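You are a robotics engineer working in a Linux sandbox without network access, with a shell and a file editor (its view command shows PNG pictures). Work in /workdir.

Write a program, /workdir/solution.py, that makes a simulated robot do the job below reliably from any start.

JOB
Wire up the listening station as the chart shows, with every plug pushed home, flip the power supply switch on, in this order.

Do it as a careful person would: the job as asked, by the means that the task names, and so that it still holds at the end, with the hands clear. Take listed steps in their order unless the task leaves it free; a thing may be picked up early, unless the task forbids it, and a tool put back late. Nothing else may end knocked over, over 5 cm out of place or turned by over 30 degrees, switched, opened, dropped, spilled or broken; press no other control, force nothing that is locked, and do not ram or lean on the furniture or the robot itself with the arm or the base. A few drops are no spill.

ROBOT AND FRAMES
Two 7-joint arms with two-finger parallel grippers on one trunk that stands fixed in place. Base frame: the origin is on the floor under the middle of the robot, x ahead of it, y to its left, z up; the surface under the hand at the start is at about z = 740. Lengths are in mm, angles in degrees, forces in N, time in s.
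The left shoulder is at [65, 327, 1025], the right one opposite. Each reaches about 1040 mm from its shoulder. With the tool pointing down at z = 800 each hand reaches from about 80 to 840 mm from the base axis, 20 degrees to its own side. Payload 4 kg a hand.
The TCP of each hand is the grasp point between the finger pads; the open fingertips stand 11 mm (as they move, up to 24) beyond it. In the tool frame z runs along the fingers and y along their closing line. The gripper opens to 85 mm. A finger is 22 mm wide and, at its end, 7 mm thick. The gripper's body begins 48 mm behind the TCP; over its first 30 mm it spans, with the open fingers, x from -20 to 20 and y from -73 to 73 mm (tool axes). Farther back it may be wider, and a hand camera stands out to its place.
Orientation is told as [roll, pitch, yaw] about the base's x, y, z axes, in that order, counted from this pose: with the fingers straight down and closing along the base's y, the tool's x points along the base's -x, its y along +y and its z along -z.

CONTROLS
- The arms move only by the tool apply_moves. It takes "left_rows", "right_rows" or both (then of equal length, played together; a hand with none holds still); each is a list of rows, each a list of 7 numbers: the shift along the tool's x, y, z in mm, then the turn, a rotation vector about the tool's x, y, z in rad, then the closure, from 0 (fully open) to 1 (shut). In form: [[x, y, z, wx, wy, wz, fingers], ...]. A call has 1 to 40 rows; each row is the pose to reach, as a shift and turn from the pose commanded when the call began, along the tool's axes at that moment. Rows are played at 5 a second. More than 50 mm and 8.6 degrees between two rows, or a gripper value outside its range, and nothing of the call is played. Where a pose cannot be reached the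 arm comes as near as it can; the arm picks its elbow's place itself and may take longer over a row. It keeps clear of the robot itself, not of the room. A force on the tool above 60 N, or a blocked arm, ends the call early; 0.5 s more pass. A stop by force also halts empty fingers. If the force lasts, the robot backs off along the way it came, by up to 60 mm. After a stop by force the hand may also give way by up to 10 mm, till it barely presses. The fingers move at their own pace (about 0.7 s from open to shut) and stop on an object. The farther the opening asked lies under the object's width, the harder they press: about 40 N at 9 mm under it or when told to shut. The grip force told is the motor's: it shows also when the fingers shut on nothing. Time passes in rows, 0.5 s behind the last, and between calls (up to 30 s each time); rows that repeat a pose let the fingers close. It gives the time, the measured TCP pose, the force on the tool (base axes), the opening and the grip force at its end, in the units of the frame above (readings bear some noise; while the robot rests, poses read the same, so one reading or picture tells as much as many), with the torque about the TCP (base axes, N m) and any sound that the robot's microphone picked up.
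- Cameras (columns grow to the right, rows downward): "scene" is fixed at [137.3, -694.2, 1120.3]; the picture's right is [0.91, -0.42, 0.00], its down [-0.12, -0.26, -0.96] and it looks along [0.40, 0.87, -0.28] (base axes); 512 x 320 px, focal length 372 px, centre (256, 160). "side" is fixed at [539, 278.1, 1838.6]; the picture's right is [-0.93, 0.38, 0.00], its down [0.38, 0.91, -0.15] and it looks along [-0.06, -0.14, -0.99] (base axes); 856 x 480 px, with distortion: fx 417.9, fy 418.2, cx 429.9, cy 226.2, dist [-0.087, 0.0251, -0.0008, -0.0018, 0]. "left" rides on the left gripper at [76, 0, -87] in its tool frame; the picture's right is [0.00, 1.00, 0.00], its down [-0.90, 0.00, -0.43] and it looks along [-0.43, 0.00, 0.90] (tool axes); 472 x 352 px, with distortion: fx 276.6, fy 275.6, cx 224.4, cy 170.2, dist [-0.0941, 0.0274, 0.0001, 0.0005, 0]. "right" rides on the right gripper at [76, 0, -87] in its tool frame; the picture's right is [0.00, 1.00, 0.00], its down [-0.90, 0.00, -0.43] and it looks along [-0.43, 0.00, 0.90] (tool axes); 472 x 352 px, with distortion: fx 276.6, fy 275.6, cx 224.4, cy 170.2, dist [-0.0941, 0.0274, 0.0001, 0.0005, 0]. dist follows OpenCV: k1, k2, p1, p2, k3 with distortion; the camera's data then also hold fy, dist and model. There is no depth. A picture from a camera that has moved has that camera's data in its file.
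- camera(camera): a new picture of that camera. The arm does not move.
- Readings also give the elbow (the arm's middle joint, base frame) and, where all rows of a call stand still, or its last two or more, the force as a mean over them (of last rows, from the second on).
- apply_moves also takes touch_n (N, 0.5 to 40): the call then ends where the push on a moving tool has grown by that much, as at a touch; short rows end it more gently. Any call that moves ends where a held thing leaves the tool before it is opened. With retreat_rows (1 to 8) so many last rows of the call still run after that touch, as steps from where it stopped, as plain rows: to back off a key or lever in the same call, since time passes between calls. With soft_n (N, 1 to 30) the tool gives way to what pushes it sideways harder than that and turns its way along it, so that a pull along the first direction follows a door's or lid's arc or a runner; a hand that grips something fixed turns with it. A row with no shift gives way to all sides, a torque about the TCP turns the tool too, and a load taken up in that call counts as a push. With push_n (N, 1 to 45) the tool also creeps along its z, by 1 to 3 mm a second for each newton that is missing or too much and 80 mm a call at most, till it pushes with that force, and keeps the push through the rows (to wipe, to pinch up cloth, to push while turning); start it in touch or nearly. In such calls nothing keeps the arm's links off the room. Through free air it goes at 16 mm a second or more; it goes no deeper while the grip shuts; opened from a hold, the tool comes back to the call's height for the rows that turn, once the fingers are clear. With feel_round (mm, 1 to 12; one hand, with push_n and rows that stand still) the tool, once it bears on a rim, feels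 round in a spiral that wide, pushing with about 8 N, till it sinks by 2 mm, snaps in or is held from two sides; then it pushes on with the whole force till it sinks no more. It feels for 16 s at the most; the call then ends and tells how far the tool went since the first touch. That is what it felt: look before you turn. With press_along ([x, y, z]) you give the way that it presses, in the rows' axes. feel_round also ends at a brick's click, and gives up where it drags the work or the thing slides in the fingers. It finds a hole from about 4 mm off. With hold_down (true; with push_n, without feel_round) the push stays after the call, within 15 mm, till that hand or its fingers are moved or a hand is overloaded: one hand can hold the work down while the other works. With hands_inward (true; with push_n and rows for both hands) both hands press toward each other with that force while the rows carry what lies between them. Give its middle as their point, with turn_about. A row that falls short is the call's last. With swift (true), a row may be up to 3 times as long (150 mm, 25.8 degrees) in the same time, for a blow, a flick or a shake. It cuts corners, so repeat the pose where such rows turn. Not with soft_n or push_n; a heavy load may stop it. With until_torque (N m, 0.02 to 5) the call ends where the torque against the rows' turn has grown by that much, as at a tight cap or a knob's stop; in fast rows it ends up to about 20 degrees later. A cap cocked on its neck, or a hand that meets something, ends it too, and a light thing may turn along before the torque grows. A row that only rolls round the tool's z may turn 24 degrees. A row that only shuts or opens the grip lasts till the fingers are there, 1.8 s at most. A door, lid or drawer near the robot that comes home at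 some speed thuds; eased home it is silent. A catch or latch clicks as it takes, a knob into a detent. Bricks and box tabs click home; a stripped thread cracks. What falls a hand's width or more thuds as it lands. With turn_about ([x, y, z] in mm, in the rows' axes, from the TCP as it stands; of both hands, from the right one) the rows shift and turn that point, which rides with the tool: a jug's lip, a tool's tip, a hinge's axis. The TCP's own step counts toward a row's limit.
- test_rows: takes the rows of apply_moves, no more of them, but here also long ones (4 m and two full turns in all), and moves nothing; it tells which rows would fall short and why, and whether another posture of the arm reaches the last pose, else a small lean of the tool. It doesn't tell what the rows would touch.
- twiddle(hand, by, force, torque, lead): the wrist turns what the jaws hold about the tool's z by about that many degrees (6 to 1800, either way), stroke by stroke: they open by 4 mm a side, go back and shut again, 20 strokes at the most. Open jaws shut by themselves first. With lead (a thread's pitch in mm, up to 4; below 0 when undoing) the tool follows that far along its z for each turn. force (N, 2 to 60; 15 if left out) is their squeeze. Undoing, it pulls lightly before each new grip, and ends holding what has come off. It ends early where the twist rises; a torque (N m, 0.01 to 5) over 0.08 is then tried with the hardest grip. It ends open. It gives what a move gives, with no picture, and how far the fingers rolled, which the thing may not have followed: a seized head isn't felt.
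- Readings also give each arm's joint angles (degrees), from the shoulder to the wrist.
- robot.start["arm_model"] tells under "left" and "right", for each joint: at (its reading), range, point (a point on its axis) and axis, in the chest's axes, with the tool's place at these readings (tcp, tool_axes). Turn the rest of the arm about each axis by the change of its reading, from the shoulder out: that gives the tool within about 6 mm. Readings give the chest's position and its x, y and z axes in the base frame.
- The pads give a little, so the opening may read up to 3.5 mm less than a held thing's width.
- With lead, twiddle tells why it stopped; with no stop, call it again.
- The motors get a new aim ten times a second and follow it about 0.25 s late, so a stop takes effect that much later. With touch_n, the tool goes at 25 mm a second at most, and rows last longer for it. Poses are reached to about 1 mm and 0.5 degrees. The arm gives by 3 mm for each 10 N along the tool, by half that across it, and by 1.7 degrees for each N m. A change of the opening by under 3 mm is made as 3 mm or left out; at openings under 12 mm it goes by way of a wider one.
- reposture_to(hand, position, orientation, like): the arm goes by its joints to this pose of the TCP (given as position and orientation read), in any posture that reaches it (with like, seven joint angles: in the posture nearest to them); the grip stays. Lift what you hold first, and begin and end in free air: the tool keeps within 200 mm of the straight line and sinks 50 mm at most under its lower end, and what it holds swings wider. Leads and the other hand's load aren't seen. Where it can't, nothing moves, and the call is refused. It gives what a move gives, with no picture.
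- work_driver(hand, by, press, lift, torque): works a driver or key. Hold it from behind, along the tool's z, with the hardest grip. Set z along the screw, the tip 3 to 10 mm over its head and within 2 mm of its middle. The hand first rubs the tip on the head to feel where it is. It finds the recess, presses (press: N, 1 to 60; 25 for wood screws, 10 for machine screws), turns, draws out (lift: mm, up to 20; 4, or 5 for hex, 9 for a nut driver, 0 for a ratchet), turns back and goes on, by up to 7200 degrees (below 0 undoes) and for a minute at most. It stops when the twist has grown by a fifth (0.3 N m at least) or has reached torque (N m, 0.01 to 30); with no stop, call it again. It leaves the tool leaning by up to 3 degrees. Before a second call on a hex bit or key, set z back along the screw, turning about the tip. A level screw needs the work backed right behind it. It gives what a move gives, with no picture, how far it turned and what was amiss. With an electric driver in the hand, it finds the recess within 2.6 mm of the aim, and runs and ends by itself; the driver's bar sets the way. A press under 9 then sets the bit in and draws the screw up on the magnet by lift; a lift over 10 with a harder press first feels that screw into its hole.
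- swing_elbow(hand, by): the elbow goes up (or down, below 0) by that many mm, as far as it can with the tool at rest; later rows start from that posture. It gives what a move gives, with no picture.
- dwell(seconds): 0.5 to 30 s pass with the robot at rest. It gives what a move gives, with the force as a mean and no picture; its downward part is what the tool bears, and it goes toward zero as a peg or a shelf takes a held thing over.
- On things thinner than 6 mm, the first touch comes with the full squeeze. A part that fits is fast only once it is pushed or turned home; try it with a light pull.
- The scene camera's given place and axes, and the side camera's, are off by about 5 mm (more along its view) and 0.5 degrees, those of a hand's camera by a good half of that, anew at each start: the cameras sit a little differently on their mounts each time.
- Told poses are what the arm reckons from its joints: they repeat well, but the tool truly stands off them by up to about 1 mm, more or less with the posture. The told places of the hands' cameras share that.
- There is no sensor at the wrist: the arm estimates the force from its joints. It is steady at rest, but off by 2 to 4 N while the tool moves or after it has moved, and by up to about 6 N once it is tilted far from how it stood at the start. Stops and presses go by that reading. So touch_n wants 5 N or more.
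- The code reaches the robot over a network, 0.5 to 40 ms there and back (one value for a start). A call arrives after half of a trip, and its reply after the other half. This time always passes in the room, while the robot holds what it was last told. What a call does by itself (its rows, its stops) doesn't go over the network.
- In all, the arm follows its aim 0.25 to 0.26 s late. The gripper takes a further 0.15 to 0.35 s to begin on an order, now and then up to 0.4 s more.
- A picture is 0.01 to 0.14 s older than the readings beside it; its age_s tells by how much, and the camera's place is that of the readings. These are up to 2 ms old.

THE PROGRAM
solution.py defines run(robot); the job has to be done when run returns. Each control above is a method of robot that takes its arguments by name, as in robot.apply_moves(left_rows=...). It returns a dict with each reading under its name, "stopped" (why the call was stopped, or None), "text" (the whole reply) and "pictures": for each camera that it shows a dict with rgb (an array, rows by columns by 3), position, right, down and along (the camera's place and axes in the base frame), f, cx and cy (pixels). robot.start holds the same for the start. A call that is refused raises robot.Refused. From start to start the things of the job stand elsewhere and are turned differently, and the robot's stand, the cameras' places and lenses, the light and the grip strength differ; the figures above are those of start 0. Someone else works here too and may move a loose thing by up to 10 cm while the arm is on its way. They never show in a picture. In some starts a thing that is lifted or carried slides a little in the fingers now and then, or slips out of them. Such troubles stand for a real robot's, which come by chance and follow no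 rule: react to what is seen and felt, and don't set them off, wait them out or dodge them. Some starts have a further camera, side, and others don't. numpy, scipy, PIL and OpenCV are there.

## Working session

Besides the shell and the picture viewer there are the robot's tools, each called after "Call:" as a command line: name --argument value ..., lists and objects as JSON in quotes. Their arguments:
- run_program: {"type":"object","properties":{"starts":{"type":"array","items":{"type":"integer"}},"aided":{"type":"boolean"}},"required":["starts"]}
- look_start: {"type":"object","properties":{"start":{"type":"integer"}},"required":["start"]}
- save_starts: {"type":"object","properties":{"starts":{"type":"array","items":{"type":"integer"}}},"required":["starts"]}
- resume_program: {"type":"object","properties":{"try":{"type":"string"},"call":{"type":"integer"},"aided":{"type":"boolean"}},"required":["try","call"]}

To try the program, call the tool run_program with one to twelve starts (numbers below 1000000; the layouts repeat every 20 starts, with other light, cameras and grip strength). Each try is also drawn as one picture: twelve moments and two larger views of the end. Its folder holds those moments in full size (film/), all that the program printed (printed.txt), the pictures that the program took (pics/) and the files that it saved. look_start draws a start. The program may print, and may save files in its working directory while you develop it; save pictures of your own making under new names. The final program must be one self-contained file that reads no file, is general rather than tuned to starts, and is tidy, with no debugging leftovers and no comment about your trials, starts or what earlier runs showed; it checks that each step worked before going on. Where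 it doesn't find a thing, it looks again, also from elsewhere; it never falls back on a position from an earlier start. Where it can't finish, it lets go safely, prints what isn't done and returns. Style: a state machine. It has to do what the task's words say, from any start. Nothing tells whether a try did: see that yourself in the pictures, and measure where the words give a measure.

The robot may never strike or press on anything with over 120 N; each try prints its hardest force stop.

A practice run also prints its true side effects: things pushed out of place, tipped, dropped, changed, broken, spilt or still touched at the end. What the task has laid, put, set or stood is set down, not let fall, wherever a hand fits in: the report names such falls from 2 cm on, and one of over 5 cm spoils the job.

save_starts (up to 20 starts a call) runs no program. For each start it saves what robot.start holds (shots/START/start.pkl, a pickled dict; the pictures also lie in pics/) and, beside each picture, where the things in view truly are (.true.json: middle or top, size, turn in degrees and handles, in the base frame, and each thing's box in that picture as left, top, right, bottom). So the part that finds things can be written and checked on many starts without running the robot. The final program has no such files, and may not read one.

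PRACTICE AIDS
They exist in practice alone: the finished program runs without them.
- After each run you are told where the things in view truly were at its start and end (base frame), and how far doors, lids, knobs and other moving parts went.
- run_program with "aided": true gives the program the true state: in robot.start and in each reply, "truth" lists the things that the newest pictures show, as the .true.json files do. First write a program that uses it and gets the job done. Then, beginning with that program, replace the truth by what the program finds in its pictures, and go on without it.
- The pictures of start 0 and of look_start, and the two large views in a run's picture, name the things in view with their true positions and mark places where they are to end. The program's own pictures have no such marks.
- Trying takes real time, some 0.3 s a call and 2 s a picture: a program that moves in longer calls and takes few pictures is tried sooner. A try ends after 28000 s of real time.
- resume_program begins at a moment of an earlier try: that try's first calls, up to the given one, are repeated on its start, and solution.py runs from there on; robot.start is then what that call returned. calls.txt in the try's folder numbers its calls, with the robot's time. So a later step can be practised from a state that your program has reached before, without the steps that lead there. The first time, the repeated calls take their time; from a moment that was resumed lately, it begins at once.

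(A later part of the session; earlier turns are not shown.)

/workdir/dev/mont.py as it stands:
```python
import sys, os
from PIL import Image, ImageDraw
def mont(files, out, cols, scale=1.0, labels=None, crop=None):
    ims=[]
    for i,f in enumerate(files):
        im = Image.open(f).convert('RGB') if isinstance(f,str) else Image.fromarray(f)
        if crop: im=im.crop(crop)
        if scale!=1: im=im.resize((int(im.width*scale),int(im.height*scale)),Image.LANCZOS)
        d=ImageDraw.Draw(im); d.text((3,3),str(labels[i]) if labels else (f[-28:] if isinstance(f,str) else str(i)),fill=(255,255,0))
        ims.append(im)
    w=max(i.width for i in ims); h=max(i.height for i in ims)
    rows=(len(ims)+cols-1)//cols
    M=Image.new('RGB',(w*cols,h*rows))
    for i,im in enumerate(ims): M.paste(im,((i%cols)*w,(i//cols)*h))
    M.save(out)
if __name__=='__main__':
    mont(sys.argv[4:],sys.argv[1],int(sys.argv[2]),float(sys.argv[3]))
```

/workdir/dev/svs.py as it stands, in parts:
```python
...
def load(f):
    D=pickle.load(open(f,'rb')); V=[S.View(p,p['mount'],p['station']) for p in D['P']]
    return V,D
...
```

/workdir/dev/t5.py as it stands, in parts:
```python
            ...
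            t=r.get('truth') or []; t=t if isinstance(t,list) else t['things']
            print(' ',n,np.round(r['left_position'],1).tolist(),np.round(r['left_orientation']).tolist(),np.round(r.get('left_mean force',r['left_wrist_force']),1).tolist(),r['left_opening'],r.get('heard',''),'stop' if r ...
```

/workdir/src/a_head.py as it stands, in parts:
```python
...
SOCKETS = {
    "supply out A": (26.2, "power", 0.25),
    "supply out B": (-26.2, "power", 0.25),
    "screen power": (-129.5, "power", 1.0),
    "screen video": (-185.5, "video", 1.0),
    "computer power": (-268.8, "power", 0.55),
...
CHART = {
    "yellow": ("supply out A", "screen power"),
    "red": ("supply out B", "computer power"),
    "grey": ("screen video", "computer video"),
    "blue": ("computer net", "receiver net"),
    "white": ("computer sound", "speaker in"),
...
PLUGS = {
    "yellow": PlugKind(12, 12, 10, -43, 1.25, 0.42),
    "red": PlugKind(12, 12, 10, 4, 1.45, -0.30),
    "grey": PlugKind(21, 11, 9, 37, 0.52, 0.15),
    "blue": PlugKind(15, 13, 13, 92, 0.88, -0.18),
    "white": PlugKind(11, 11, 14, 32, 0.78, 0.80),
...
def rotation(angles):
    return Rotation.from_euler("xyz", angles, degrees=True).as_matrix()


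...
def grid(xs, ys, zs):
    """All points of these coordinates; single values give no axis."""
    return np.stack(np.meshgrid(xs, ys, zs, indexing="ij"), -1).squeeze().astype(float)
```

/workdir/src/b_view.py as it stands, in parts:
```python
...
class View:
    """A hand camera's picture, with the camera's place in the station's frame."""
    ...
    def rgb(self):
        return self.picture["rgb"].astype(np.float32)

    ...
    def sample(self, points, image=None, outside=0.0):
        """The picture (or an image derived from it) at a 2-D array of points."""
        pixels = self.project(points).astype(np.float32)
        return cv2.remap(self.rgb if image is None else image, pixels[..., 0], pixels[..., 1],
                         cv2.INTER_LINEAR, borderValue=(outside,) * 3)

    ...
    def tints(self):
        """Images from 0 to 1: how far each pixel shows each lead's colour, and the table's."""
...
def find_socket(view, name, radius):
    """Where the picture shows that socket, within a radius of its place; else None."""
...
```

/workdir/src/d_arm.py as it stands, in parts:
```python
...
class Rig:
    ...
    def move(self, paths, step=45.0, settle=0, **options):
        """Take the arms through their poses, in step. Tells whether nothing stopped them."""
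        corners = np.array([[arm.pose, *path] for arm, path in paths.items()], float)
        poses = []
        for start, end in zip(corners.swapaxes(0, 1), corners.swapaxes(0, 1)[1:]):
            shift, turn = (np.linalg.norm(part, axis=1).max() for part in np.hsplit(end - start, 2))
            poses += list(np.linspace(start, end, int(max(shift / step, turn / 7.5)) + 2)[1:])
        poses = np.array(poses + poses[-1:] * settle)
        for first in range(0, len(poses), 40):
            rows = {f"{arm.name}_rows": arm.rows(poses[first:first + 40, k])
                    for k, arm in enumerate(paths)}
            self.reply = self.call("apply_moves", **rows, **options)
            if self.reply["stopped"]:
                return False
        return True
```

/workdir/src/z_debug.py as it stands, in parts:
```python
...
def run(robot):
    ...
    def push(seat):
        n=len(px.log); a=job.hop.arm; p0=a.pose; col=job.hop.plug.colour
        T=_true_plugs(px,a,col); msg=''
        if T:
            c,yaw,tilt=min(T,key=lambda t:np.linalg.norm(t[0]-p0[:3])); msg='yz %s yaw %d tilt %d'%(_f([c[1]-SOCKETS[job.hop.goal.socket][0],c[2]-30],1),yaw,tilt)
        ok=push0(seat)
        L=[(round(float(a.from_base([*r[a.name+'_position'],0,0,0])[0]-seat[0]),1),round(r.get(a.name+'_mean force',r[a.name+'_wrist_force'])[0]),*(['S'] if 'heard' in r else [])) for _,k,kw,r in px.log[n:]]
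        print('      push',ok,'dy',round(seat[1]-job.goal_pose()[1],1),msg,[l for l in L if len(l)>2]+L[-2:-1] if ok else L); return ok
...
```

Call:
run_program --starts '[35,21,26,27]' --aided true

```text
start 35: the program ran to its end; ended at 649 s after 481 calls; force stops 0; side effects: none; picture: runs/014_start35/film.png
truly, at the start (base frame, mm): yellow lead middle [301.0, 73.0, 742.0]; yellow plug middle [388.0, 144.0, 746.0], turned -66.0 degrees; yellow plug middle [416.0, 89.0, 746.0], turned -67.0 degrees; red lead middle [272.0, -198.0, 742.0]; red plug middle [387.0, -209.0, 746.0], turned -113.0 degrees; red plug middle [361.0, -272.0, 746.0], turned -113.0 degrees; grey lead middle [297.0, 252.0, 742.0]; grey plug middle [393.0, 316.0, 745.0], turned -73.0 degrees; grey plug middle [412.0, 251.0, 745.0], turned -73.0 degrees; blue lead middle [260.0, -469.0, 743.0]; blue plug middle [342.0, -385.0, 746.0], turned -61.0 degrees; blue plug middle [374.0, -445.0, 746.0], turned -61.0 degrees; white lead middle [259.0, -59.0, 742.0]; white plug middle [371.0, -20.0, 745.0], turned -82.0 degrees; white plug middle [373.0, -87.0, 745.0], turned -90.0 degrees; power supply switch middle [522.0, 235.0, 804.0], turned to -12.0 degrees (shut -12.0, open 12.0)
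truly, at the end (base frame, mm): yellow lead middle [357.0, 187.0, 752.0]; yellow plug middle [466.0, 261.0, 770.0], turned -90.0 degrees; yellow plug middle [466.0, 106.0, 770.0], turned -90.0 degrees; red lead middle [367.0, 88.0, 754.0]; red plug middle [466.0, 209.0, 770.0], turned -89.0 degrees; red plug middle [466.0, -34.0, 770.0], turned -91.0 degrees; grey lead middle [356.0, -15.0, 753.0]; grey plug middle [465.0, 50.0, 770.0], turned -90.0 degrees; grey plug middle [465.0, -76.0, 770.0], turned -90.0 degrees; blue lead middle [357.0, -198.0, 753.0]; blue plug middle [467.0, -120.0, 770.0], turned -90.0 degrees; blue plug middle [468.0, -280.0, 770.0], turned -90.0 degrees; white lead middle [364.0, -314.0, 752.0]; white plug middle [468.0, -202.0, 770.0], turned -90.0 degrees; white plug middle [468.0, -430.0, 770.0], turned -90.0 degrees; power supply switch middle [523.0, 235.0, 804.0], turned to 12.0 degrees (shut -12.0, open 12.0)
truly, parts that move: power supply switch turns from -12 (shut) to 12 (open) degrees: -12 at the start, -12 to 12 on the way, 12 at the end
3s sv117 h2  | -850 blue [-138, -622, 51] -> [-68, -814, 0] r  
200s sv130 h2  | -660 white [-108, -323, 0] -> [-100, -555, 0] l  
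220s sv143 h2 ['w>r', 'w>r'] | -660 white [-111, -260, 60] -> [-60, -489, 0] r  
237s sv156 h2 ['w>r'] | -660 white [-100, -553, -29] -> [-68, -696, 0] r  
256s sv169 h2 ['w>r'] | -660 white [-60, -491, 12] -> [-68, -624, 0] r  
275s sv182 h2  | None red [-93, -444, -23] -> [-100, -207, 0] r  
295s sv195 h2  | None red [-117, -504, -54] -> computer power r  
      push True dy 0.8 yz [-0.3, -0.2] yaw 0 tilt 90 [(0.4, -19, 'S'), (0.7, -27)]
322s sv217 h3  | None red [-100, -209, 28] -> supply out B l  
      push True dy -0.5 yz [0.3, 0.2] yaw 0 tilt 90 [(1.9, -19, 'S'), (2.0, -27)]
349s sv240 h4  | None grey [-67, 155, 7] -> [-76, -80, 0] l  
367s sv253 h4  | None grey [-70, 214, 52] -> [-108, 3, 25] l  
385s sv266 h4  | None grey [-78, -78, -21] -> [-140, -294, 0] l  
402s sv279 h4  | None grey [-108, -8, 51] -> [-68, -186, 0] l {'tilt': 0, 'gap': 5.0, 'along': -2} 
421s sv292 h4  | None grey [-138, -290, -31] -> computer video r  
      push False dy 1.0 yz [-0.1, -0.2] yaw 0 tilt 90 [(-8.6, -8), (-8.4, -15), (-7.9, -23), (-7.5, -32), (-6.5, -36), (-1.1, -35), (6.4, -33), (5.7, -3)]
 443s #312 set_aside -> set_down
453s sv318 h4  | None grey [-106, -317, -1] -> computer video r  
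      push True dy 0.8 yz [-0.1, -1.2] yaw 0 tilt 90 [(-0.8, -12, 'S'), (1.1, -28)]
479s sv341 h5  | None grey [-68, -185, 5] -> screen video l  
      push True dy 0.0 yz [0.6, 0.2] yaw 0 tilt 90 [(0.8, -20, 'S'), (1.1, -29)]
501s sv361 h6  | None white [-67, -625, -15] -> computer sound r  
      push True dy 0.0 yz [0.2, -0.2] yaw 0 tilt 91 [(1.0, -19, 'S'), (1.3, -27)]
527s sv381 h7  | None white [-66, -691, -43] -> speaker in r  
      push True dy 0.2 yz [0.5, -0.2] yaw 0 tilt 90 [(-0.0, -12, 'S'), (1.2, -25)]
552s sv401 h8  | None blue [-68, -813, -4] -> [-92, -587, 0] r {'tilt': 0} 
569s sv414 h8  | None blue [-70, -880, -51] -> [-156, -668, 0] r {'tilt': 0} 
587s sv427 h8  | None blue [-90, -587, 30] -> computer net r  
      push True dy 0.8 yz [-0.1, 0.8] yaw 0 tilt 87 [(1.0, -19, 'S'), (1.4, -27)]
613s sv448 h9  | None blue [-149, -660, -81] -> receiver net r  
      push True dy 0.2 yz [-0.7, -0.2] yaw 0 tilt 89 [(-1.5, -14, 'S'), (-1.3, -23)]
 634s #467 sv467 h10 
 636s #469 inspect_switch -> press_switch
      ! call 475 None [] click
 645s #478 press_switch -> inspect_switch
 649s #481 inspect_switch -> None
Wired up and switched on.

start 21: the program ran to its end; ended at 738 s after 578 calls; force stops 0; side effects: none; picture: runs/014_start21/film.png
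truly, at the start (base frame, mm): yellow lead middle [322.0, 140.0, 744.0]; yellow plug middle [439.0, 163.0, 746.0], turned -87.0 degrees; yellow plug middle [425.0, 101.0, 746.0], turned -97.0 degrees; red lead middle [308.0, -177.0, 742.0]; red plug middle [423.0, -179.0, 746.0], turned -108.0 degrees; red plug middle [402.0, -244.0, 746.0], turned -108.0 degrees; grey lead middle [371.0, 216.0, 743.0]; grey plug middle [468.0, 281.0, 745.0], turned -74.0 degrees; grey plug middle [486.0, 215.0, 745.0], turned -76.0 degrees; blue lead middle [242.0, -364.0, 741.0]; blue plug middle [358.0, -344.0, 746.0], turned -97.0 degrees; blue plug middle [349.0, -412.0, 746.0], turned -97.0 degrees; white lead middle [359.0, 23.0, 742.0]; white plug middle [477.0, 23.0, 745.0], turned -106.0 degrees; white plug middle [456.0, -42.0, 745.0], turned -107.0 degrees; power supply switch middle [572.0, 285.0, 804.0], turned to -12.0 degrees (shut -12.0, open 12.0)
truly, at the end (base frame, mm): yellow lead middle [409.0, 232.0, 752.0]; yellow plug middle [516.0, 311.0, 770.0], turned -90.0 degrees; yellow plug middle [515.0, 156.0, 770.0], turned -91.0 degrees; red lead middle [416.0, 138.0, 753.0]; red plug middle [516.0, 259.0, 770.0], turned -89.0 degrees; red plug middle [515.0, 17.0, 769.0], turned -91.0 degrees; grey lead middle [405.0, 32.0, 752.0]; grey plug middle [515.0, 100.0, 769.0], turned -90.0 degrees; grey plug middle [515.0, -26.0, 770.0], turned -90.0 degrees; blue lead middle [407.0, -147.0, 753.0]; blue plug middle [517.0, -70.0, 770.0], turned -90.0 degrees; blue plug middle [518.0, -230.0, 770.0], turned -90.0 degrees; white lead middle [414.0, -264.0, 752.0]; white plug middle [518.0, -152.0, 770.0], turned -90.0 degrees; white plug middle [518.0, -380.0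, 770.0], turned -90.0 degrees; power supply switch middle [573.0, 285.0, 804.0], turned to 12.0 degrees (shut -12.0, open 12.0)
truly, parts that move: power supply switch turns from -12 (shut) to 12 (open) degrees: -12 at the start, -12 to 12 on the way, 12 at the end
97 h2  | -20 red [-67, -82, 2] -> [-60, -81, 0] l  
294s sv210 h2  | -20 red [-60, -81, 3] -> [-68, -81, -25] l  
310s sv223 h2  | -20 red [-65, -81, -1] -> [-68, -81, -25] l  
326s sv236 h2  | -20 red [-67, -82, -4] -> [-60, -80, 0] l  
342s sv249 h2  | -850 blue [-182, -696, -7] -> [-68, -886, 0] r {'tilt': 0} 
359s sv262 h2  | -850 blue [-170, -633, 56] -> [-68, -814, 0] r  
376s sv275 h2  | None white [-75, -326, -17] -> [-100, -560, 0] r  
395s sv288 h2  | None white [-55, -269, 50] -> computer sound r  
      push True dy 0.0 yz [0.7, -1.7] yaw 0 tilt 90 [(1.3, -23, 'S'), (1.7, -30)]
422s sv312 h3  | None white [-97, -558, -33] -> speaker in r  
      push True dy 0.5 yz [0.1, -1.7] yaw 0 tilt 90 [(0.8, -14, 'S'), (1.0, -23)]
445s sv332 h4  | None blue [-68, -813, 0] -> [-92, -587, 0] r  
462s sv345 h4  | None blue [-69, -878, -51] -> [-156, -669, 0] r {'tilt': 0} 
479s sv358 h4  | None blue [-90, -588, 30] -> computer net r  
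      push True dy 0.8 yz [0.5, -0.7] yaw 0 tilt 87 [(0.0, -22, 'S'), (0.6, -31)]
504s sv379 h5  | None blue [-148, -662, -83] -> receiver net r  
      push True dy 0.2 yz [-0.1, -1.7] yaw 0 tilt 90 [(-0.1, -15, 'S'), (0.1, -25)]
526s sv398 h6  | None red [-60, -80, 0] -> computer power l  
      push True dy 0.0 yz [0.8, -0.2] yaw 0 tilt 95 [(0.9, -27, 'S'), (1.2, -36)]
553s sv420 h7  | None red [-71, -22, 47] -> supply out B l  
      push True dy -0.5 yz [0.2, 0.8] yaw 0 tilt 89 [(0.8, -12, 'S'), (0.9, -20)]
577s sv441 h8  | None grey [-66, 155, 25] -> [-68, -74, 0] l  
595s sv454 h8  | None grey [-65, 222, 42] -> [-108, 2, 25] l  
611s sv467 h8  | None grey [-71, -71, -14] -> [-140, -295, 0] l  
628s sv480 h8  | None grey [-107, -9, 45] -> [-68, -186, 0] l {'tilt': 0, 'gap': 5.0, 'along': -2} 
646s sv493 h8  | None grey [-138, -291, -28] -> computer video r  
      push False dy 1.0 yz [0.5, -0.7] yaw 0 tilt 90 [(-8.4, -11), (-8.2, -18), (-7.9, -26), (-7.7, -34), (-4.9, -38), (0.3, -36), (5.7, -36), (4.8, -3)]
 668s #513 set_aside -> set_down
677s sv519 h8  | None grey [-169, -309, -1] -> computer video r  
      push True dy 1.0 yz [0.5, -0.7] yaw 0 tilt 90 [(-0.0, -15, 'S'), (0.2, -22)]
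699s sv539 h9  | None grey [-66, -186, 2] -> screen video l  
      push True dy 0.2 yz [0.5, 1.8] yaw 0 tilt 88 [(1.0, -30, 'S'), (5.0, -37)]
 723s #563 sv563 h10 
 725s #565 inspect_switch -> press_switch
      ! call 572 None [] click
 735s #575 press_switch -> inspect_switch
 738s #578 inspect_switch -> None
Wired up and switched on.

start 26: the program ran to its end; ended at 622 s after 473 calls; force stops 0; side effects: none; picture: runs/014_start26/film.png
truly, at the start (base frame, mm): yellow lead middle [492.0, 121.0, 746.0]; yellow plug middle [608.0, 158.0, 746.0], turned -98.0 degrees; yellow plug middle [599.0, 91.0, 746.0], turned -98.0 degrees; red lead middle [387.0, -231.0, 740.0]; red plug middle [501.0, -222.0, 746.0], turned -103.0 degrees; red plug middle [487.0, -289.0, 746.0], turned -103.0 degrees; grey lead middle [423.0, 165.0, 742.0]; grey plug middle [500.0, 250.0, 745.0], turned -59.0 degrees; grey plug middle [535.0, 192.0, 745.0], turned -59.0 degrees; blue lead middle [402.0, -399.0, 742.0]; blue plug middle [517.0, -383.0, 746.0], turned -99.0 degrees; blue plug middle [507.0, -450.0, 746.0], turned -99.0 degrees; white lead middle [493.0, 15.0, 742.0]; white plug middle [603.0, -24.0, 745.0], turned -126.0 degrees; white plug middle [563.0, -79.0, 745.0], turned -126.0 degrees; power supply switch middle [722.0, 235.0, 804.0], turned to -12.0 degrees (shut -12.0, open 12.0)
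truly, at the end (base frame, mm): yellow lead middle [555.0, 177.0, 754.0]; yellow plug middle [665.0, 261.0, 769.0], turned -90.0 degrees; yellow plug middle [666.0, 106.0, 769.0], turned -90.0 degrees; red lead middle [566.0, 89.0, 754.0]; red plug middle [665.0, 209.0, 769.0], turned -90.0 degrees; red plug middle [666.0, -34.0, 770.0], turned -90.0 degrees; grey lead middle [556.0, -7.0, 752.0]; grey plug middle [665.0, 50.0, 770.0], turned -90.0 degrees; grey plug middle [665.0, -76.0, 770.0], turned -90.0 degrees; blue lead middle [557.0, -198.0, 752.0]; blue plug middle [667.0, -120.0, 770.0], turned -90.0 degrees; blue plug middle [668.0, -280.0, 770.0], turned -90.0 degrees; white lead middle [564.0, -314.0, 752.0]; white plug middle [668.0, -202.0, 770.0], turned -90.0 degrees; white plug middle [668.0, -430.0, 770.0], turned -90.0 degrees; power supply switch middle [723.0, 235.0, 804.0], turned to 12.0 degrees (shut -12.0, open 12.0)
truly, parts that move: power supply switch turns from -12 (shut) to 12 (open) degrees: -12 at the start, -12 to 12 on the way, 12 at the end
)] | 160 yellow [-98, 155, 29] -> [-68, 196, 0] l  
140s sv91 h0  | 160 yellow [-97, 90, 10] -> [-68, 124, 0] l  
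156s sv104 h0  | -670 white [-118, -312, -37] -> [-100, -559, 0] r  
175s sv117 h0 ['w>r', 'w>r'] [('red', [-193, -524], 0.52)] | -670 white [-76, -268, 53] -> [-100, -495, 0] r  
193s sv130 h0 ['w>r'] | -670 white [-103, -560, -18] -> [-68, -706, 0] r  
210s sv143 h0 ['w>r'] | -670 white [-99, -495, 21] -> [-68, -634, 0] r  
227s sv156 h0  | None grey [-144, -44, 30] -> [-100, -285, 0] l  
245s sv169 h0  | None grey [-177, 11, 63] -> screen video l  
      push True dy 0.2 yz [-0.0, 1.6] yaw 1 tilt 90 [(1.2, -13, 'S'), (1.3, -23)]
269s sv189 h1  | None grey [-100, -282, -25] -> computer video r  
      push True dy 0.8 yz [0.0, -0.0] yaw 0 tilt 90 [(0.8, -11, 'S'), (0.9, -20)]
292s sv208 h2  | None red [-178, -457, -12] -> [-100, -223, 0] r  
312s sv221 h2  | None red [-190, -519, -64] -> [-108, -291, 0] r  
331s sv234 h2  | None red [-101, -226, 23] -> supply out B l  
      push True dy 0.0 yz [0.7, 1.6] yaw 0 tilt 90 [(0.4, -14, 'S'), (7.0, -39)]
363s sv261 h3  | None red [-103, -277, -60] -> computer power r  
      push True dy 0.5 yz [-0.2, -0.0] yaw 0 tilt 90 [(0.8, -13, 'S'), (0.9, -21)]
389s sv280 h4  | None white [-68, -633, -8] -> computer sound r  
      push True dy 0.0 yz [0.3, -0.0] yaw 0 tilt 90 [(0.0, -14, 'S'), (0.2, -25)]
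417s sv301 h5  | None white [-68, -700, -45] -> speaker in r  
      push True dy -0.2 yz [0.6, -0.0] yaw 0 tilt 90 [(0.2, -16, 'S'), (0.7, -28)]
442s sv320 h6  | None blue [-68, -813, 0] -> [-92, -586, 0] r  
460s sv333 h6  | None blue [-69, -880, -52] -> [-156, -667, 0] r  
478s sv346 h6  | None blue [-89, -587, 30] -> computer net r  
      push True dy 0.8 yz [1.0, 1.0] yaw 0 tilt 87 [(1.0, -21, 'S'), (6.7, -39)]
509s sv371 h7  | None blue [-149, -660, -81] -> receiver net r  
      push True dy -0.2 yz [0.4, -0.0] yaw 0 tilt 91 [(0.3, -14, 'S'), (0.5, -23)]
533s sv391 h8  | None yellow [-69, 124, 1] -> [-84, -100, 0] l  
550s sv404 h8  | None yellow [-72, 195, 48] -> supply out A l  
      push True dy -0.5 yz [0.3, 0.6] yaw 0 tilt 92 [(0.5, -26, 'S'), (0.8, -35)]
574s sv426 h9  | None yellow [-81, -99, -36] -> screen power l  
      push True dy 0.0 yz [-0.0, 0.6] yaw 0 tilt 88 [(0.2, -16, 'S'), (6.7, -40)]
 598s #448 sv448 h10 
 600s #450 inspect_switch -> press_switch
      ! call 456 None [] click
 619s #470 press_switch -> inspect_switch
 622s #473 inspect_switch -> None
Wired up and switched on.

start 27: the program ran to its end; ended at 295 s after 215 calls; force stops 0; side effects: none; picture: runs/014_start27/film.png
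truly, at the start (base frame, mm): yellow lead middle [424.0, 362.0, 744.0]; yellow plug middle [540.0, 344.0, 746.0], turned -112.0 degrees; yellow plug middle [510.0, 290.0, 746.0], turned -117.0 degrees; red lead middle [474.0, 52.0, 742.0]; red plug middle [584.0, 16.0, 746.0], turned -125.0 degrees; red plug middle [545.0, -39.0, 746.0], turned -125.0 degrees; grey lead middle [402.0, 480.0, 743.0]; grey plug middle [524.0, 511.0, 745.0], turned -91.0 degrees; grey plug middle [495.0, 453.0, 746.0], turned -82.0 degrees; blue lead middle [476.0, -206.0, 743.0]; blue plug middle [590.0, -179.0, 746.0], turned -94.0 degrees; blue plug middle [586.0, -247.0, 746.0], turned -94.0 degrees; white lead middle [396.0, 142.0, 743.0]; white plug middle [516.0, 119.0, 745.0], turned -118.0 degrees; white plug middle [467.0, 41.0, 746.0], turned -130.0 degrees; power supply switch middle [672.0, 435.0, 804.0], turned to -12.0 degrees (shut -12.0, open 12.0)
truly, at the end (base frame, mm): yellow lead middle [507.0, 408.0, 742.0]; yellow plug middle [609.0, 347.0, 746.0], turned -157.0 degrees; yellow plug middle [514.0, 285.0, 746.0], turned -144.0 degrees; red lead middle [468.0, 41.0, 742.0]; red plug middle [584.0, 16.0, 746.0], turned -122.0 degrees; red plug middle [545.0, -39.0, 746.0], turned -122.0 degrees; grey lead middle [516.0, 214.0, 753.0]; grey plug middle [615.0, 250.0, 769.0], turned -90.0 degrees; grey plug middle [615.0, 124.0, 769.0], turned -91.0 degrees; blue lead middle [463.0, -367.0, 743.0]; blue plug middle [565.0, -381.0, 746.0], turned -106.0 degrees; blue plug middle [565.0, -451.0, 746.0], turned -123.0 degrees; white lead middle [453.0, -213.0, 742.0]; white plug middle [565.0, -200.0, 745.0], turned -92.0 degrees; white plug middle [562.0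, -271.0, 745.0], turned -95.0 degrees; power supply switch middle [672.0, 435.0, 804.0], turned to -12.0 degrees (shut -12.0, open 12.0)
truly, parts that move: power supply switch turns from -12 (shut) to 12 (open) degrees: -12 at the start, -12 to -12 on the way, -12 at the end
  29s #5 locate_station -> calibrate_cameras
  42s #23 [[0.79, 1.72, 4.66, -0.21, -0.32, -0.05, 629.23, 434.63, 739.79, 0.04], [-2.68, -1.99, -3.04, 0.6, -0.35, -0.01, 629.87, 432.46, 740.34, 0.04]]
48s sv26 h0 ['g>y', 'w>r', 'y>g'] | None grey [-133, 18, 7] -> [-196, -61, 0] l  
65s sv39 h0 ['w>r'] | -850 blue [-45, -681, -4] -> [-68, -886, 0] r  
82s sv52 h0 ['w>r'] | -850 blue [-40, -618, 40] -> [-68, -814, 0] r {'tilt': -28} 
101s sv65 h0 ['w>r'] | -670 white [-163, -392, -39] -> [-100, -615, 0] r  
120s sv78 h0  | -670 white [-124, -309, 29] -> [-100, -551, 0] r {'tilt': 0, 'gap': 5.0, 'along': -2} 
136s sv91 h0  | -670 white [-101, -615, -36] -> [-68, -706, 0] r  
154s sv105 h0  | -670 white [-96, -554, 0] -> [-68, -634, 0] r  
170s sv118 h0  | None grey [-195, -61, -4] -> [-100, -224, 0] l  
189s sv131 h0 ['g>y', 'y>g'] | None grey [-104, 68, 45] -> [-60, -157, 25] l  
209s sv144 h0 ['g>y', 'g>y', 'y>g'] | None grey [-99, -220, -25] -> computer video l  
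      push True dy -0.5 yz [1.4, 0.2] yaw 1 tilt 90 [(-0.9, -17, 'S'), (3.3, -37)]
237s sv168 h1 ['g>y', 'y>g'] | None grey [-42, -157, -12] -> screen video l  
      push True dy 0.0 yz [-0.1, 2.2] yaw 0 tilt 80 [(1.4, -30, 'S'), (5.0, -37)]
266s sv191 h2 [('yellow', [-226, -49], 0.35), ('yellow', [-120, -145], 0.53)] | None yellow [-226, -49, 165] -> [-68, 26, 68] l {'tilt': 0, 'turn': np.float64(-180.0)} survey_table
272s sv196 h2 [('yellow', [-183, -64], 0.34), ('yellow', [-120, -145], 0.54)] | None yellow [-183, -64, 135] -> [-68, 26, 68] l {'tilt': 0, 'turn': np.float64(-180.0)} survey_table
278s sv201 h2 [('yellow', [-197, -57], 0.34), ('yellow', [-120, -145], 0.54)] | None yellow [-191, -61, -22] -> [-68, 26, 0] l {'tilt': 0, 'gap': 5.0, 'along': 7} 
 283s #207    grasp -> carry_plug opening 3.3 dz -0.1 F [0, 2, 0]
 286s #208    carry -> set_down opening 3.3 F [-1, 1, 0]
Stopping: the yellow plug is out of reach
Not done: yellow plug in supply out A, yellow plug in screen power, red plug in supply out B, red plug in computer power, blue plug in computer net, blue plug in receiver net, white plug in computer sound, white plug in speaker in, power supply switched on
```

```bash
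cd /workdir; python3 dev/svs.py runs/014_start27 26 39 118 131 144 168 191 213; ls runs/014_start27/sv*|tail -2;  head -19 runs/014_start21/printed.txt | cut -c1-150
```

```text
runs/014_start27/sv_201.pkl
runs/014_start27/sv_214.pkl
  35s #5 locate_station -> calibrate_cameras
  49s #23 [[0.56, -2.1, 0.7, -0.09, -0.34, -0.22, 530.11, 284.95, 739.18, -0.08], [0.08, 1.96, 1.67, -0.09, -0.06, 0.16, 531.48, 284.49, 740.66, -0.08
60s sv29 h0 ['g>y', 'y>g', 'y>w'] | None yellow [-91, -122, 3] -> [-132, -66, 0] l  
79s sv45 h0 ['g>y', 'y>w'] | 190 grey [-62, -5, 16] -> [-68, 218, 0] l  
      ! reposture 58 left None
116s sv61 h0 ['g>y', 'y>w'] | 190 grey [-46, -63, -30] -> [-68, 154, 0] l  
133s sv74 h0 ['y>w'] | None yellow [-104, -184, -6] -> screen power l  
      push True dy 0.0 yz [0.5, 1.8] yaw 0 tilt 87 [(0.2, -12, 'S'), (0.3, -22)]
156s sv96 h1  | None yellow [-129, -21, 24] -> supply out A l  
      push True dy -0.8 yz [0.8, 0.8] yaw 0 tilt 90 [(1.1, -20, 'S'), (1.4, -28)]
180s sv118 h2  | -20 red [-106, -464, -19] -> [-60, -213, 0] r  
200s sv132 h2 ['r>w', 'r>w'] | -20 red [-124, -525, -69] -> [-108, -279, 0] r  
217s sv145 h2 ['r>w', 'r>w', 'r>w'] | -20 red [-61, -213, 17] -> [-68, -16, 0] l  
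234s sv158 h2 ['r>w'] | -20 red [-105, -273, -51] -> [-100, -81, 0] l  
250s sv171 h2  | -20 red [-99, -83, 7] -> [-84, -82, 0] l  
265s sv184 h2  | -20 red [-82, -83, 5] -> [-68, -82, 0] l  
280s sv197 h2  | -20 red [-67, -82, 2] -> [-60, -81, 0] l  
294s sv210 h2  | -20 red [-60, -81, 3] -> [-68, -81, -25] l  
310s sv223 h2  | -20 red [-65, -81, -1] -> [-68, -81, -25] l  
```

View /workdir/dev/m.png

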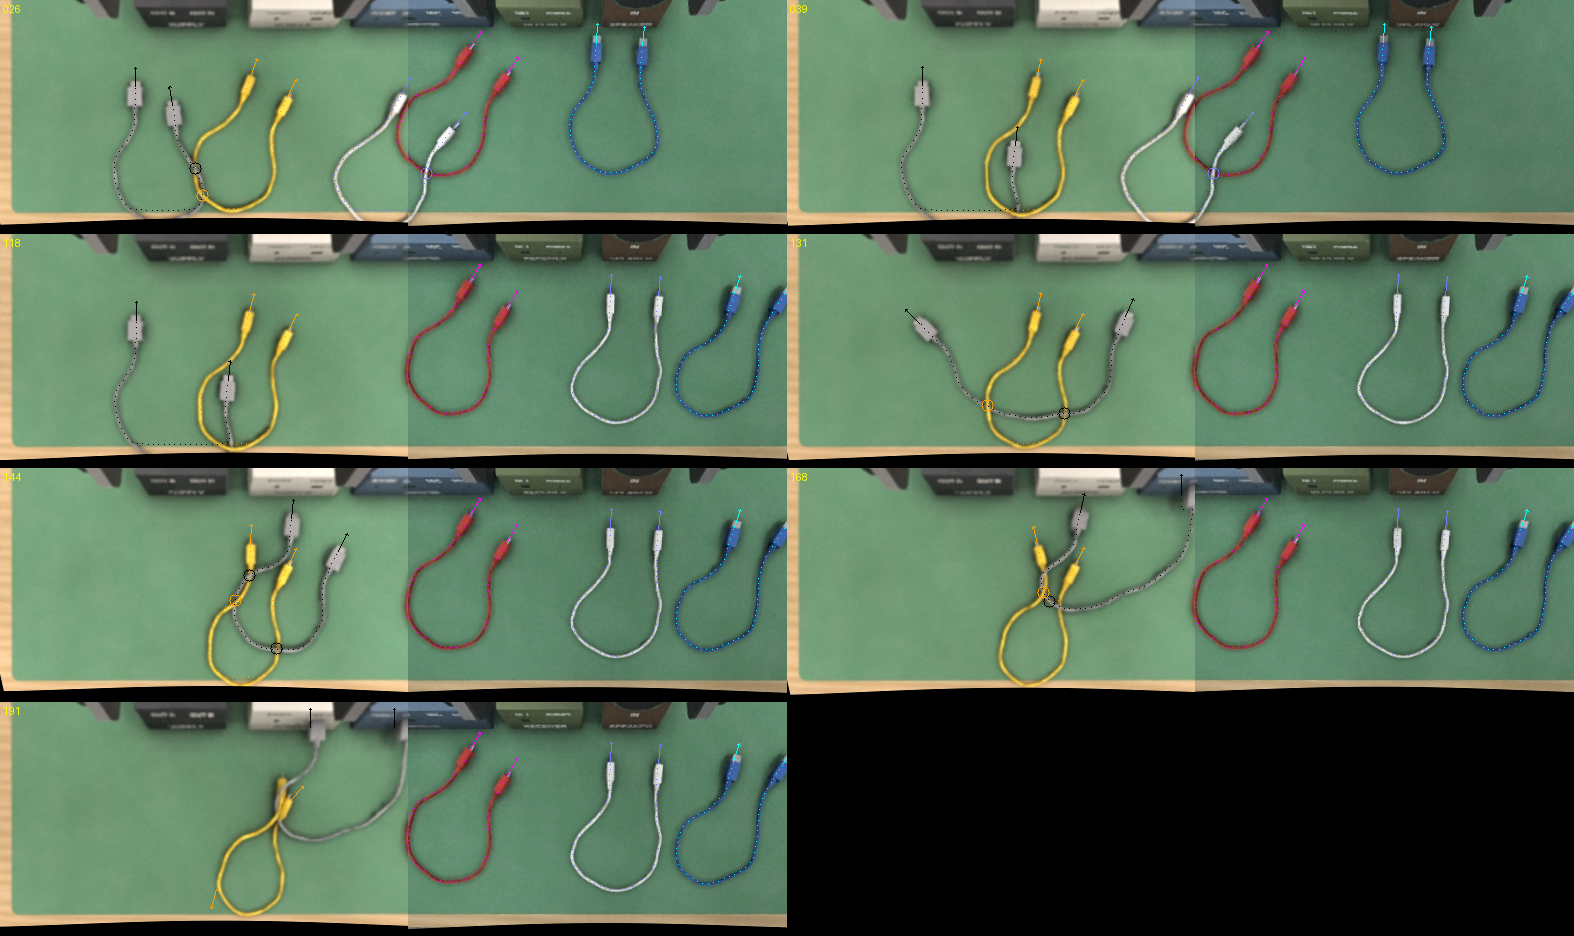

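```bash
cd /workdir; cat > dev/rl.py <<'EOF'
from svs import *
import json
from PIL import Image
def pics(d):
    "call number -> View, for every camera call of a run"
    L=pickle.load(open(f'{d}/log.pkl','rb')); D=pickle.load(open(sorted(glob.glob(d+'/sv_*.pkl'))[0],'rb'))
    fit=dict(zip(('left','right'),[(p['mount'],p['station']) for p in D['P']])); out={}
    for h in fit:
        C=[n for n,k,kw,r in L if k=='camera' and kw['camera']==h]
        F=sorted(glob.glob(f'{d}/pics/*_{h}.png'),key=lambda f:int(f.split('/')[-1].split('_')[0]))[-len(C):]
        for n,f in zip(C,F): out[n]=(h,f)
    def view(n):
        h,f=out[n]; j=json.load(open(f[:-4]+'.json')); j=j.get(h,j)
        p={k:(np.array(v) if isinstance(v,list) else v) for k,v in j.items()}; p['rgb']=np.array(Image.open(f).convert('RGB'))
        return S.View(p,*fit[h])
    return L,fit,out,view
def things(r):
    t=r.get('truth') or []; return t if isinstance(t,list) else t['things']
EOF
cat > dev/t9.py <<'EOF'
from rl import *
R=[];ims=[]
for d in sorted(glob.glob('runs/01[24]_start*')):
    L,fit,out,view=pics(d); Y=round(fit['left'][1][1]/5)*5
    for i,(n,k,kw,r) in enumerate(L):
        if k!='camera': continue
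        h=kw['camera']; m=L[i-1][3]
        if L[i-1][1]!='apply_moves' or m[h+'_position'][2]>800 or m[h+'_opening']>25: continue
        v=view(n); ty=m[h+'_position'][1]-Y; s=min(S.SOCKETS,key=lambda s:abs(S.SOCKETS[s][0]-ty)); col=[c for c in S.CHART if s in S.CHART[c]][0]
        tcp=(np.array(m[h+'_position'])-fit[h][1][:3])@S.rotation([0,0,fit[h][1][3]])
        T=min((t for t in things(r) if t['name']==col+' plug'),key=lambda t:np.linalg.norm(np.subtract(t['centre'],m[h+'_position'])))
        e=T['centre'][1]-Y-S.SOCKETS[s][0]; seen=S.find_socket(v,s,5); 
        ys=S.SOCKETS[s][0]+np.arange(-16,16.1,.25); G=S.grid(-S.PLUGS[col].tip-12-14+np.arange(-8,8.1,.5),ys,30+S.PLUGS[col].height/2)
        t=v.sample(G,v.tints[col]).mean(0); py=(t*ys).sum()/max(t.sum(),1e-6)
        if seen is None: print('unseen',d,n,s); continue
        R.append((h=='right',e,seen[1]-S.SOCKETS[s][0],py-S.SOCKETS[s][0],tcp[1]-S.SOCKETS[s][0],t.sum()/4-S.PLUGS[col].width,seen[2]-30,T['centre'][2]-770))
        if 'start35' in d and len(ims)<12: ims.append(v.rgb[::-1,::-1][40:260,130:370].astype(np.uint8))
R=np.array(R)
for a in (0,1):
    r=R[R[:,0]==a]; print(a,len(r),'e %.2f/%.2f'%(r[:,1].mean(),r[:,1].std()),'e+dy-tcp %.2f/%.2f'%((r[:,1]+r[:,2]-r[:,4]).mean(),(r[:,1]+r[:,2]-r[:,4]).std()),'e+rel %.2f/%.2f'%((r[:,1]+r[:,2]-r[:,3]).mean(),(r[:,1]+r[:,2]-r[:,3]).std()),'e-tcp %.2f/%.2f'%((r[:,1]-r[:,4]).mean(),(r[:,1]-r[:,4]).std()),'plug-tcp %.2f/%.2f'%((r[:,3]-r[:,4]).mean(),(r[:,3]-r[:,4]).std()),'width %.1f/%.1f'%(r[:,5].mean(),r[:,5].std()),'z %.2f/%.2f'%(r[:,7].mean(),r[:,7].std()),'seenz %.2f/%.2f'%(r[:,6].mean(),r[:,6].std()))
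mont(ims,'dev/m.png',6,1.1)
EOF
python3 dev/t9.py
```

```text
Traceback (most recent call last):
  File "/workdir/dev/t9.py", line 9, in <module>
    v=view(n); ty=m[h+'_position'][1]-Y; s=min(S.SOCKETS,key=lambda s:abs(S.SOCKETS[s][0]-ty)); col=[c for c in S.CHART if s in S.CHART[c]][0]
  File "/workdir/dev/rl.py", line 14, in view
    p={k:(np.array(v) if isinstance(v,list) else v) for k,v in j.items()}; p['rgb']=np.array(Image.open(f).convert('RGB'))
                                                               ^^^^^^^
AttributeError: 'list' object has no attribute 'items'
```

View /workdir/dev/m.png

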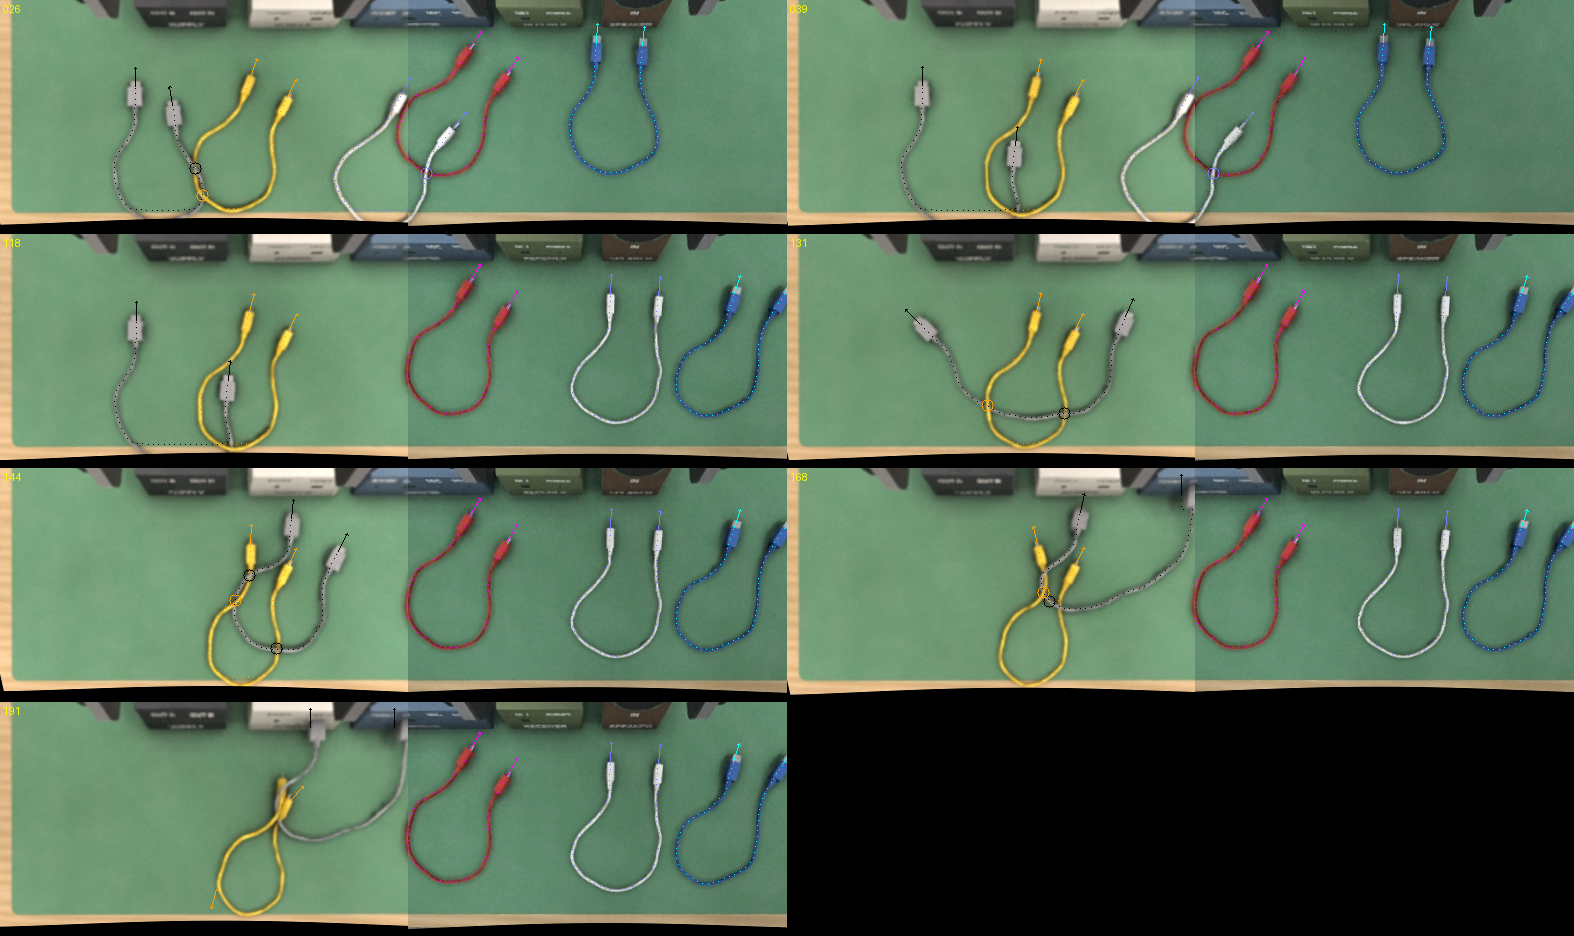

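```bash
cd /workdir; sed -i 's/; j=j.get(h,j)//' dev/rl.py; python3 dev/t9.py
```

```text
unseen runs/014_start21 407 computer power
0 29 e 0.55/0.56 e+dy-tcp 0.20/0.61 e+rel -0.00/0.64 e-tcp 0.50/0.42 plug-tcp 0.20/0.72 width -5.6/1.4 z 0.24/0.62 seenz -0.11/0.19
1 34 e 0.01/0.47 e+dy-tcp 0.44/0.57 e+rel -97.85/235.17 e-tcp 0.07/0.49 plug-tcp 98.29/235.20 width -7.8/2.8 z -0.03/0.57 seenz -0.05/0.25
```

```bash
cd /workdir; cat > dev/t10.py <<'EOF'
from rl import *
ims=[];lab=[]
for d,a,b in (('runs/014_start35',293,335),('runs/014_start21',494,535)):
    L,fit,out,view=pics(d)
    for i,(n,k,kw,r) in enumerate(L):
        if not a<=n<=b: continue
        if k=='camera' and L[i-1][1]=='apply_moves' and L[i-1][3]['right_position'][2]<950:
            v=view(n); ims.append(v.rgb[::-1,::-1][60:260,160:340].astype(np.uint8)); lab.append(n)
            print(n,[{x:y for x,y in t.items() if x not in('name','boxes','box')} for t in things(r) if t['name']=='grey plug' and abs(t['centre'][1]-L[i-1][3]['right_position'][1])<40])
        elif k=='apply_moves' and r['right_position'][2]<800 and n<a+17: print('   ',n,np.round(r['right_position'],1).tolist(),np.round(r['right_orientation'],1).tolist(),r['right_opening'],np.round(r.get('right_mean force',r['right_wrist_force'])).tolist())
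mont(ims,'dev/m.png',4,2,labels=lab)
EOF
python3 dev/t10.py | cut -c1-200
```

```text
294 [{'centre': [342.0, -56.0, 745.0], 'size': [21.0, 11.0, 47.0], 'yaw': -121.0, 'tilt': 90, 'foot_top_z': [740.0, 751.0]}]
    296 [335.4, -51.2, 787.7] [0.2, -14.9, -31.2] 34.8 [2.0, 2.0, -1.0]
    297 [335.9, -51.1, 767.8] [0.2, -14.9, -31.2] 34.8 [1.0, 0.0, -1.0]
    298 [335.8, -51.1, 768.0] [0.2, -14.9, -31.2] 20.9 [1.0, 0.0, -0.0]
    299 [436.5, -74.9, 792.4] [-0.2, -15.1, 0.1] 20.9 [1.0, 1.0, -0.0]
    300 [437.4, -75.9, 792.6] [-0.2, -15.1, 0.0] 20.9 [1.0, 1.0, -0.0]
301 [{'centre': [445.0, -76.0, 770.0], 'size': [21.0, 11.0, 47.0], 'yaw': -90.0, 'tilt': 90, 'foot_top_z': [764.0, 775.0]}]
    302 [442.7, -74.5, 792.7] [0.4, -14.7, -0.1] 20.9 [1.0, 0.0, -0.0]
    303 [449.2, -74.3, 791.7] [0.3, -14.5, 0.4] 20.9 [-8.0, 1.0, 1.0]
    304 [449.4, -74.3, 792.0] [0.1, -14.0, 0.5] 20.9 [-15.0, -1.0, 4.0]
    305 [449.9, -74.0, 791.4] [0.0, -13.5, 0.8] 20.9 [-23.0, -2.0, 6.0]
    306 [450.3, -74.2, 791.1] [-0.1, -13.0, 1.0] 21.2 [-32.0, -3.0, 7.0]
    307 [451.3, -74.3, 790.5] [-0.2, -12.5, 1.2] 21.2 [-36.0, -2.0, 7.0]
    308 [456.7, -74.4, 789.4] [-0.4, -12.4, 1.2] 21.2 [-35.0, -2.0, 6.0]
    309 [464.2, -74.0, 789.0] [-0.2, -12.5, 0.7] 21.2 [-33.0, -1.0, 4.0]
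320 [{'centre': [374.0, -83.0, 745.0], 'size': [21.0, 11.0, 47.0], 'yaw': -91.0, 'tilt': 90, 'foot_top_z': [740.0, 751.0]}]
329 [{'centre': [444.0, -76.0, 769.0], 'size': [21.0, 11.0, 47.0], 'yaw': -90.0, 'tilt': 90, 'foot_top_z': [763.0, 775.0]}]
495 [{'centre': [392.0, -6.0, 745.0], 'size': [21.0, 11.0, 47.0], 'yaw': -119.0, 'tilt': 90, 'foot_top_z': [740.0, 751.0]}]
    497 [386.0, -2.2, 788.0] [0.1, -15.3, -28.4] 35.1 [1.0, 0.0, 2.0]
    498 [386.9, -2.5, 768.4] [0.1, -15.2, -27.9] 35.1 [-2.0, 1.0, 2.0]
    499 [386.9, -2.4, 768.5] [-0.3, -14.8, -27.8] 21.3 [-2.0, 0.0, 1.0]
    500 [487.9, -27.6, 793.2] [0.2, -15.2, -0.3] 21.3 [-0.0, -1.0, 1.0]
    501 [487.5, -26.3, 793.4] [0.2, -15.2, -0.3] 21.3 [-0.0, -1.0, 0.0]
502 [{'centre': [494.0, -26.0, 770.0], 'size': [21.0, 11.0, 47.0], 'yaw': -90.0, 'tilt': 90, 'foot_top_z': [765.0, 776.0]}]
    503 [494.1, -25.0, 793.0] [0.0, -14.7, 0.2] 20.8 [-2.0, -1.0, -0.0]
    504 [500.4, -23.9, 792.6] [0.1, -14.2, 0.5] 20.8 [-11.0, -2.0, 3.0]
    505 [500.6, -23.7, 792.3] [-0.1, -13.8, 0.6] 20.8 [-18.0, -3.0, 6.0]
    506 [500.9, -23.7, 792.6] [-0.2, -13.2, 0.9] 20.8 [-26.0, -4.0, 7.0]
    507 [501.1, -23.6, 792.6] [-0.3, -12.6, 1.1] 20.8 [-34.0, -6.0, 9.0]
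    508 [503.9, -23.5, 791.0] [-0.6, -12.2, 1.2] 20.8 [-38.0, -5.0, 9.0]
    509 [509.1, -23.4, 790.1] [-0.6, -12.2, 1.2] 20.8 [-36.0, -4.0, 5.0]
    510 [514.5, -23.3, 789.8] [-0.5, -12.2, 0.2] 20.8 [-36.0, -3.0, 6.0]
521 [{'centre': [361.0, -24.0, 745.0], 'size': [21.0, 11.0, 47.0], 'yaw': -90.0, 'tilt': 90, 'foot_top_z': [740.0, 751.0]}]
528 [{'centre': [495.0, -26.0, 770.0], 'size': [21.0, 11.0, 47.0], 'yaw': -90.0, 'tilt': 90, 'foot_top_z': [764.0, 775.0]}]
```

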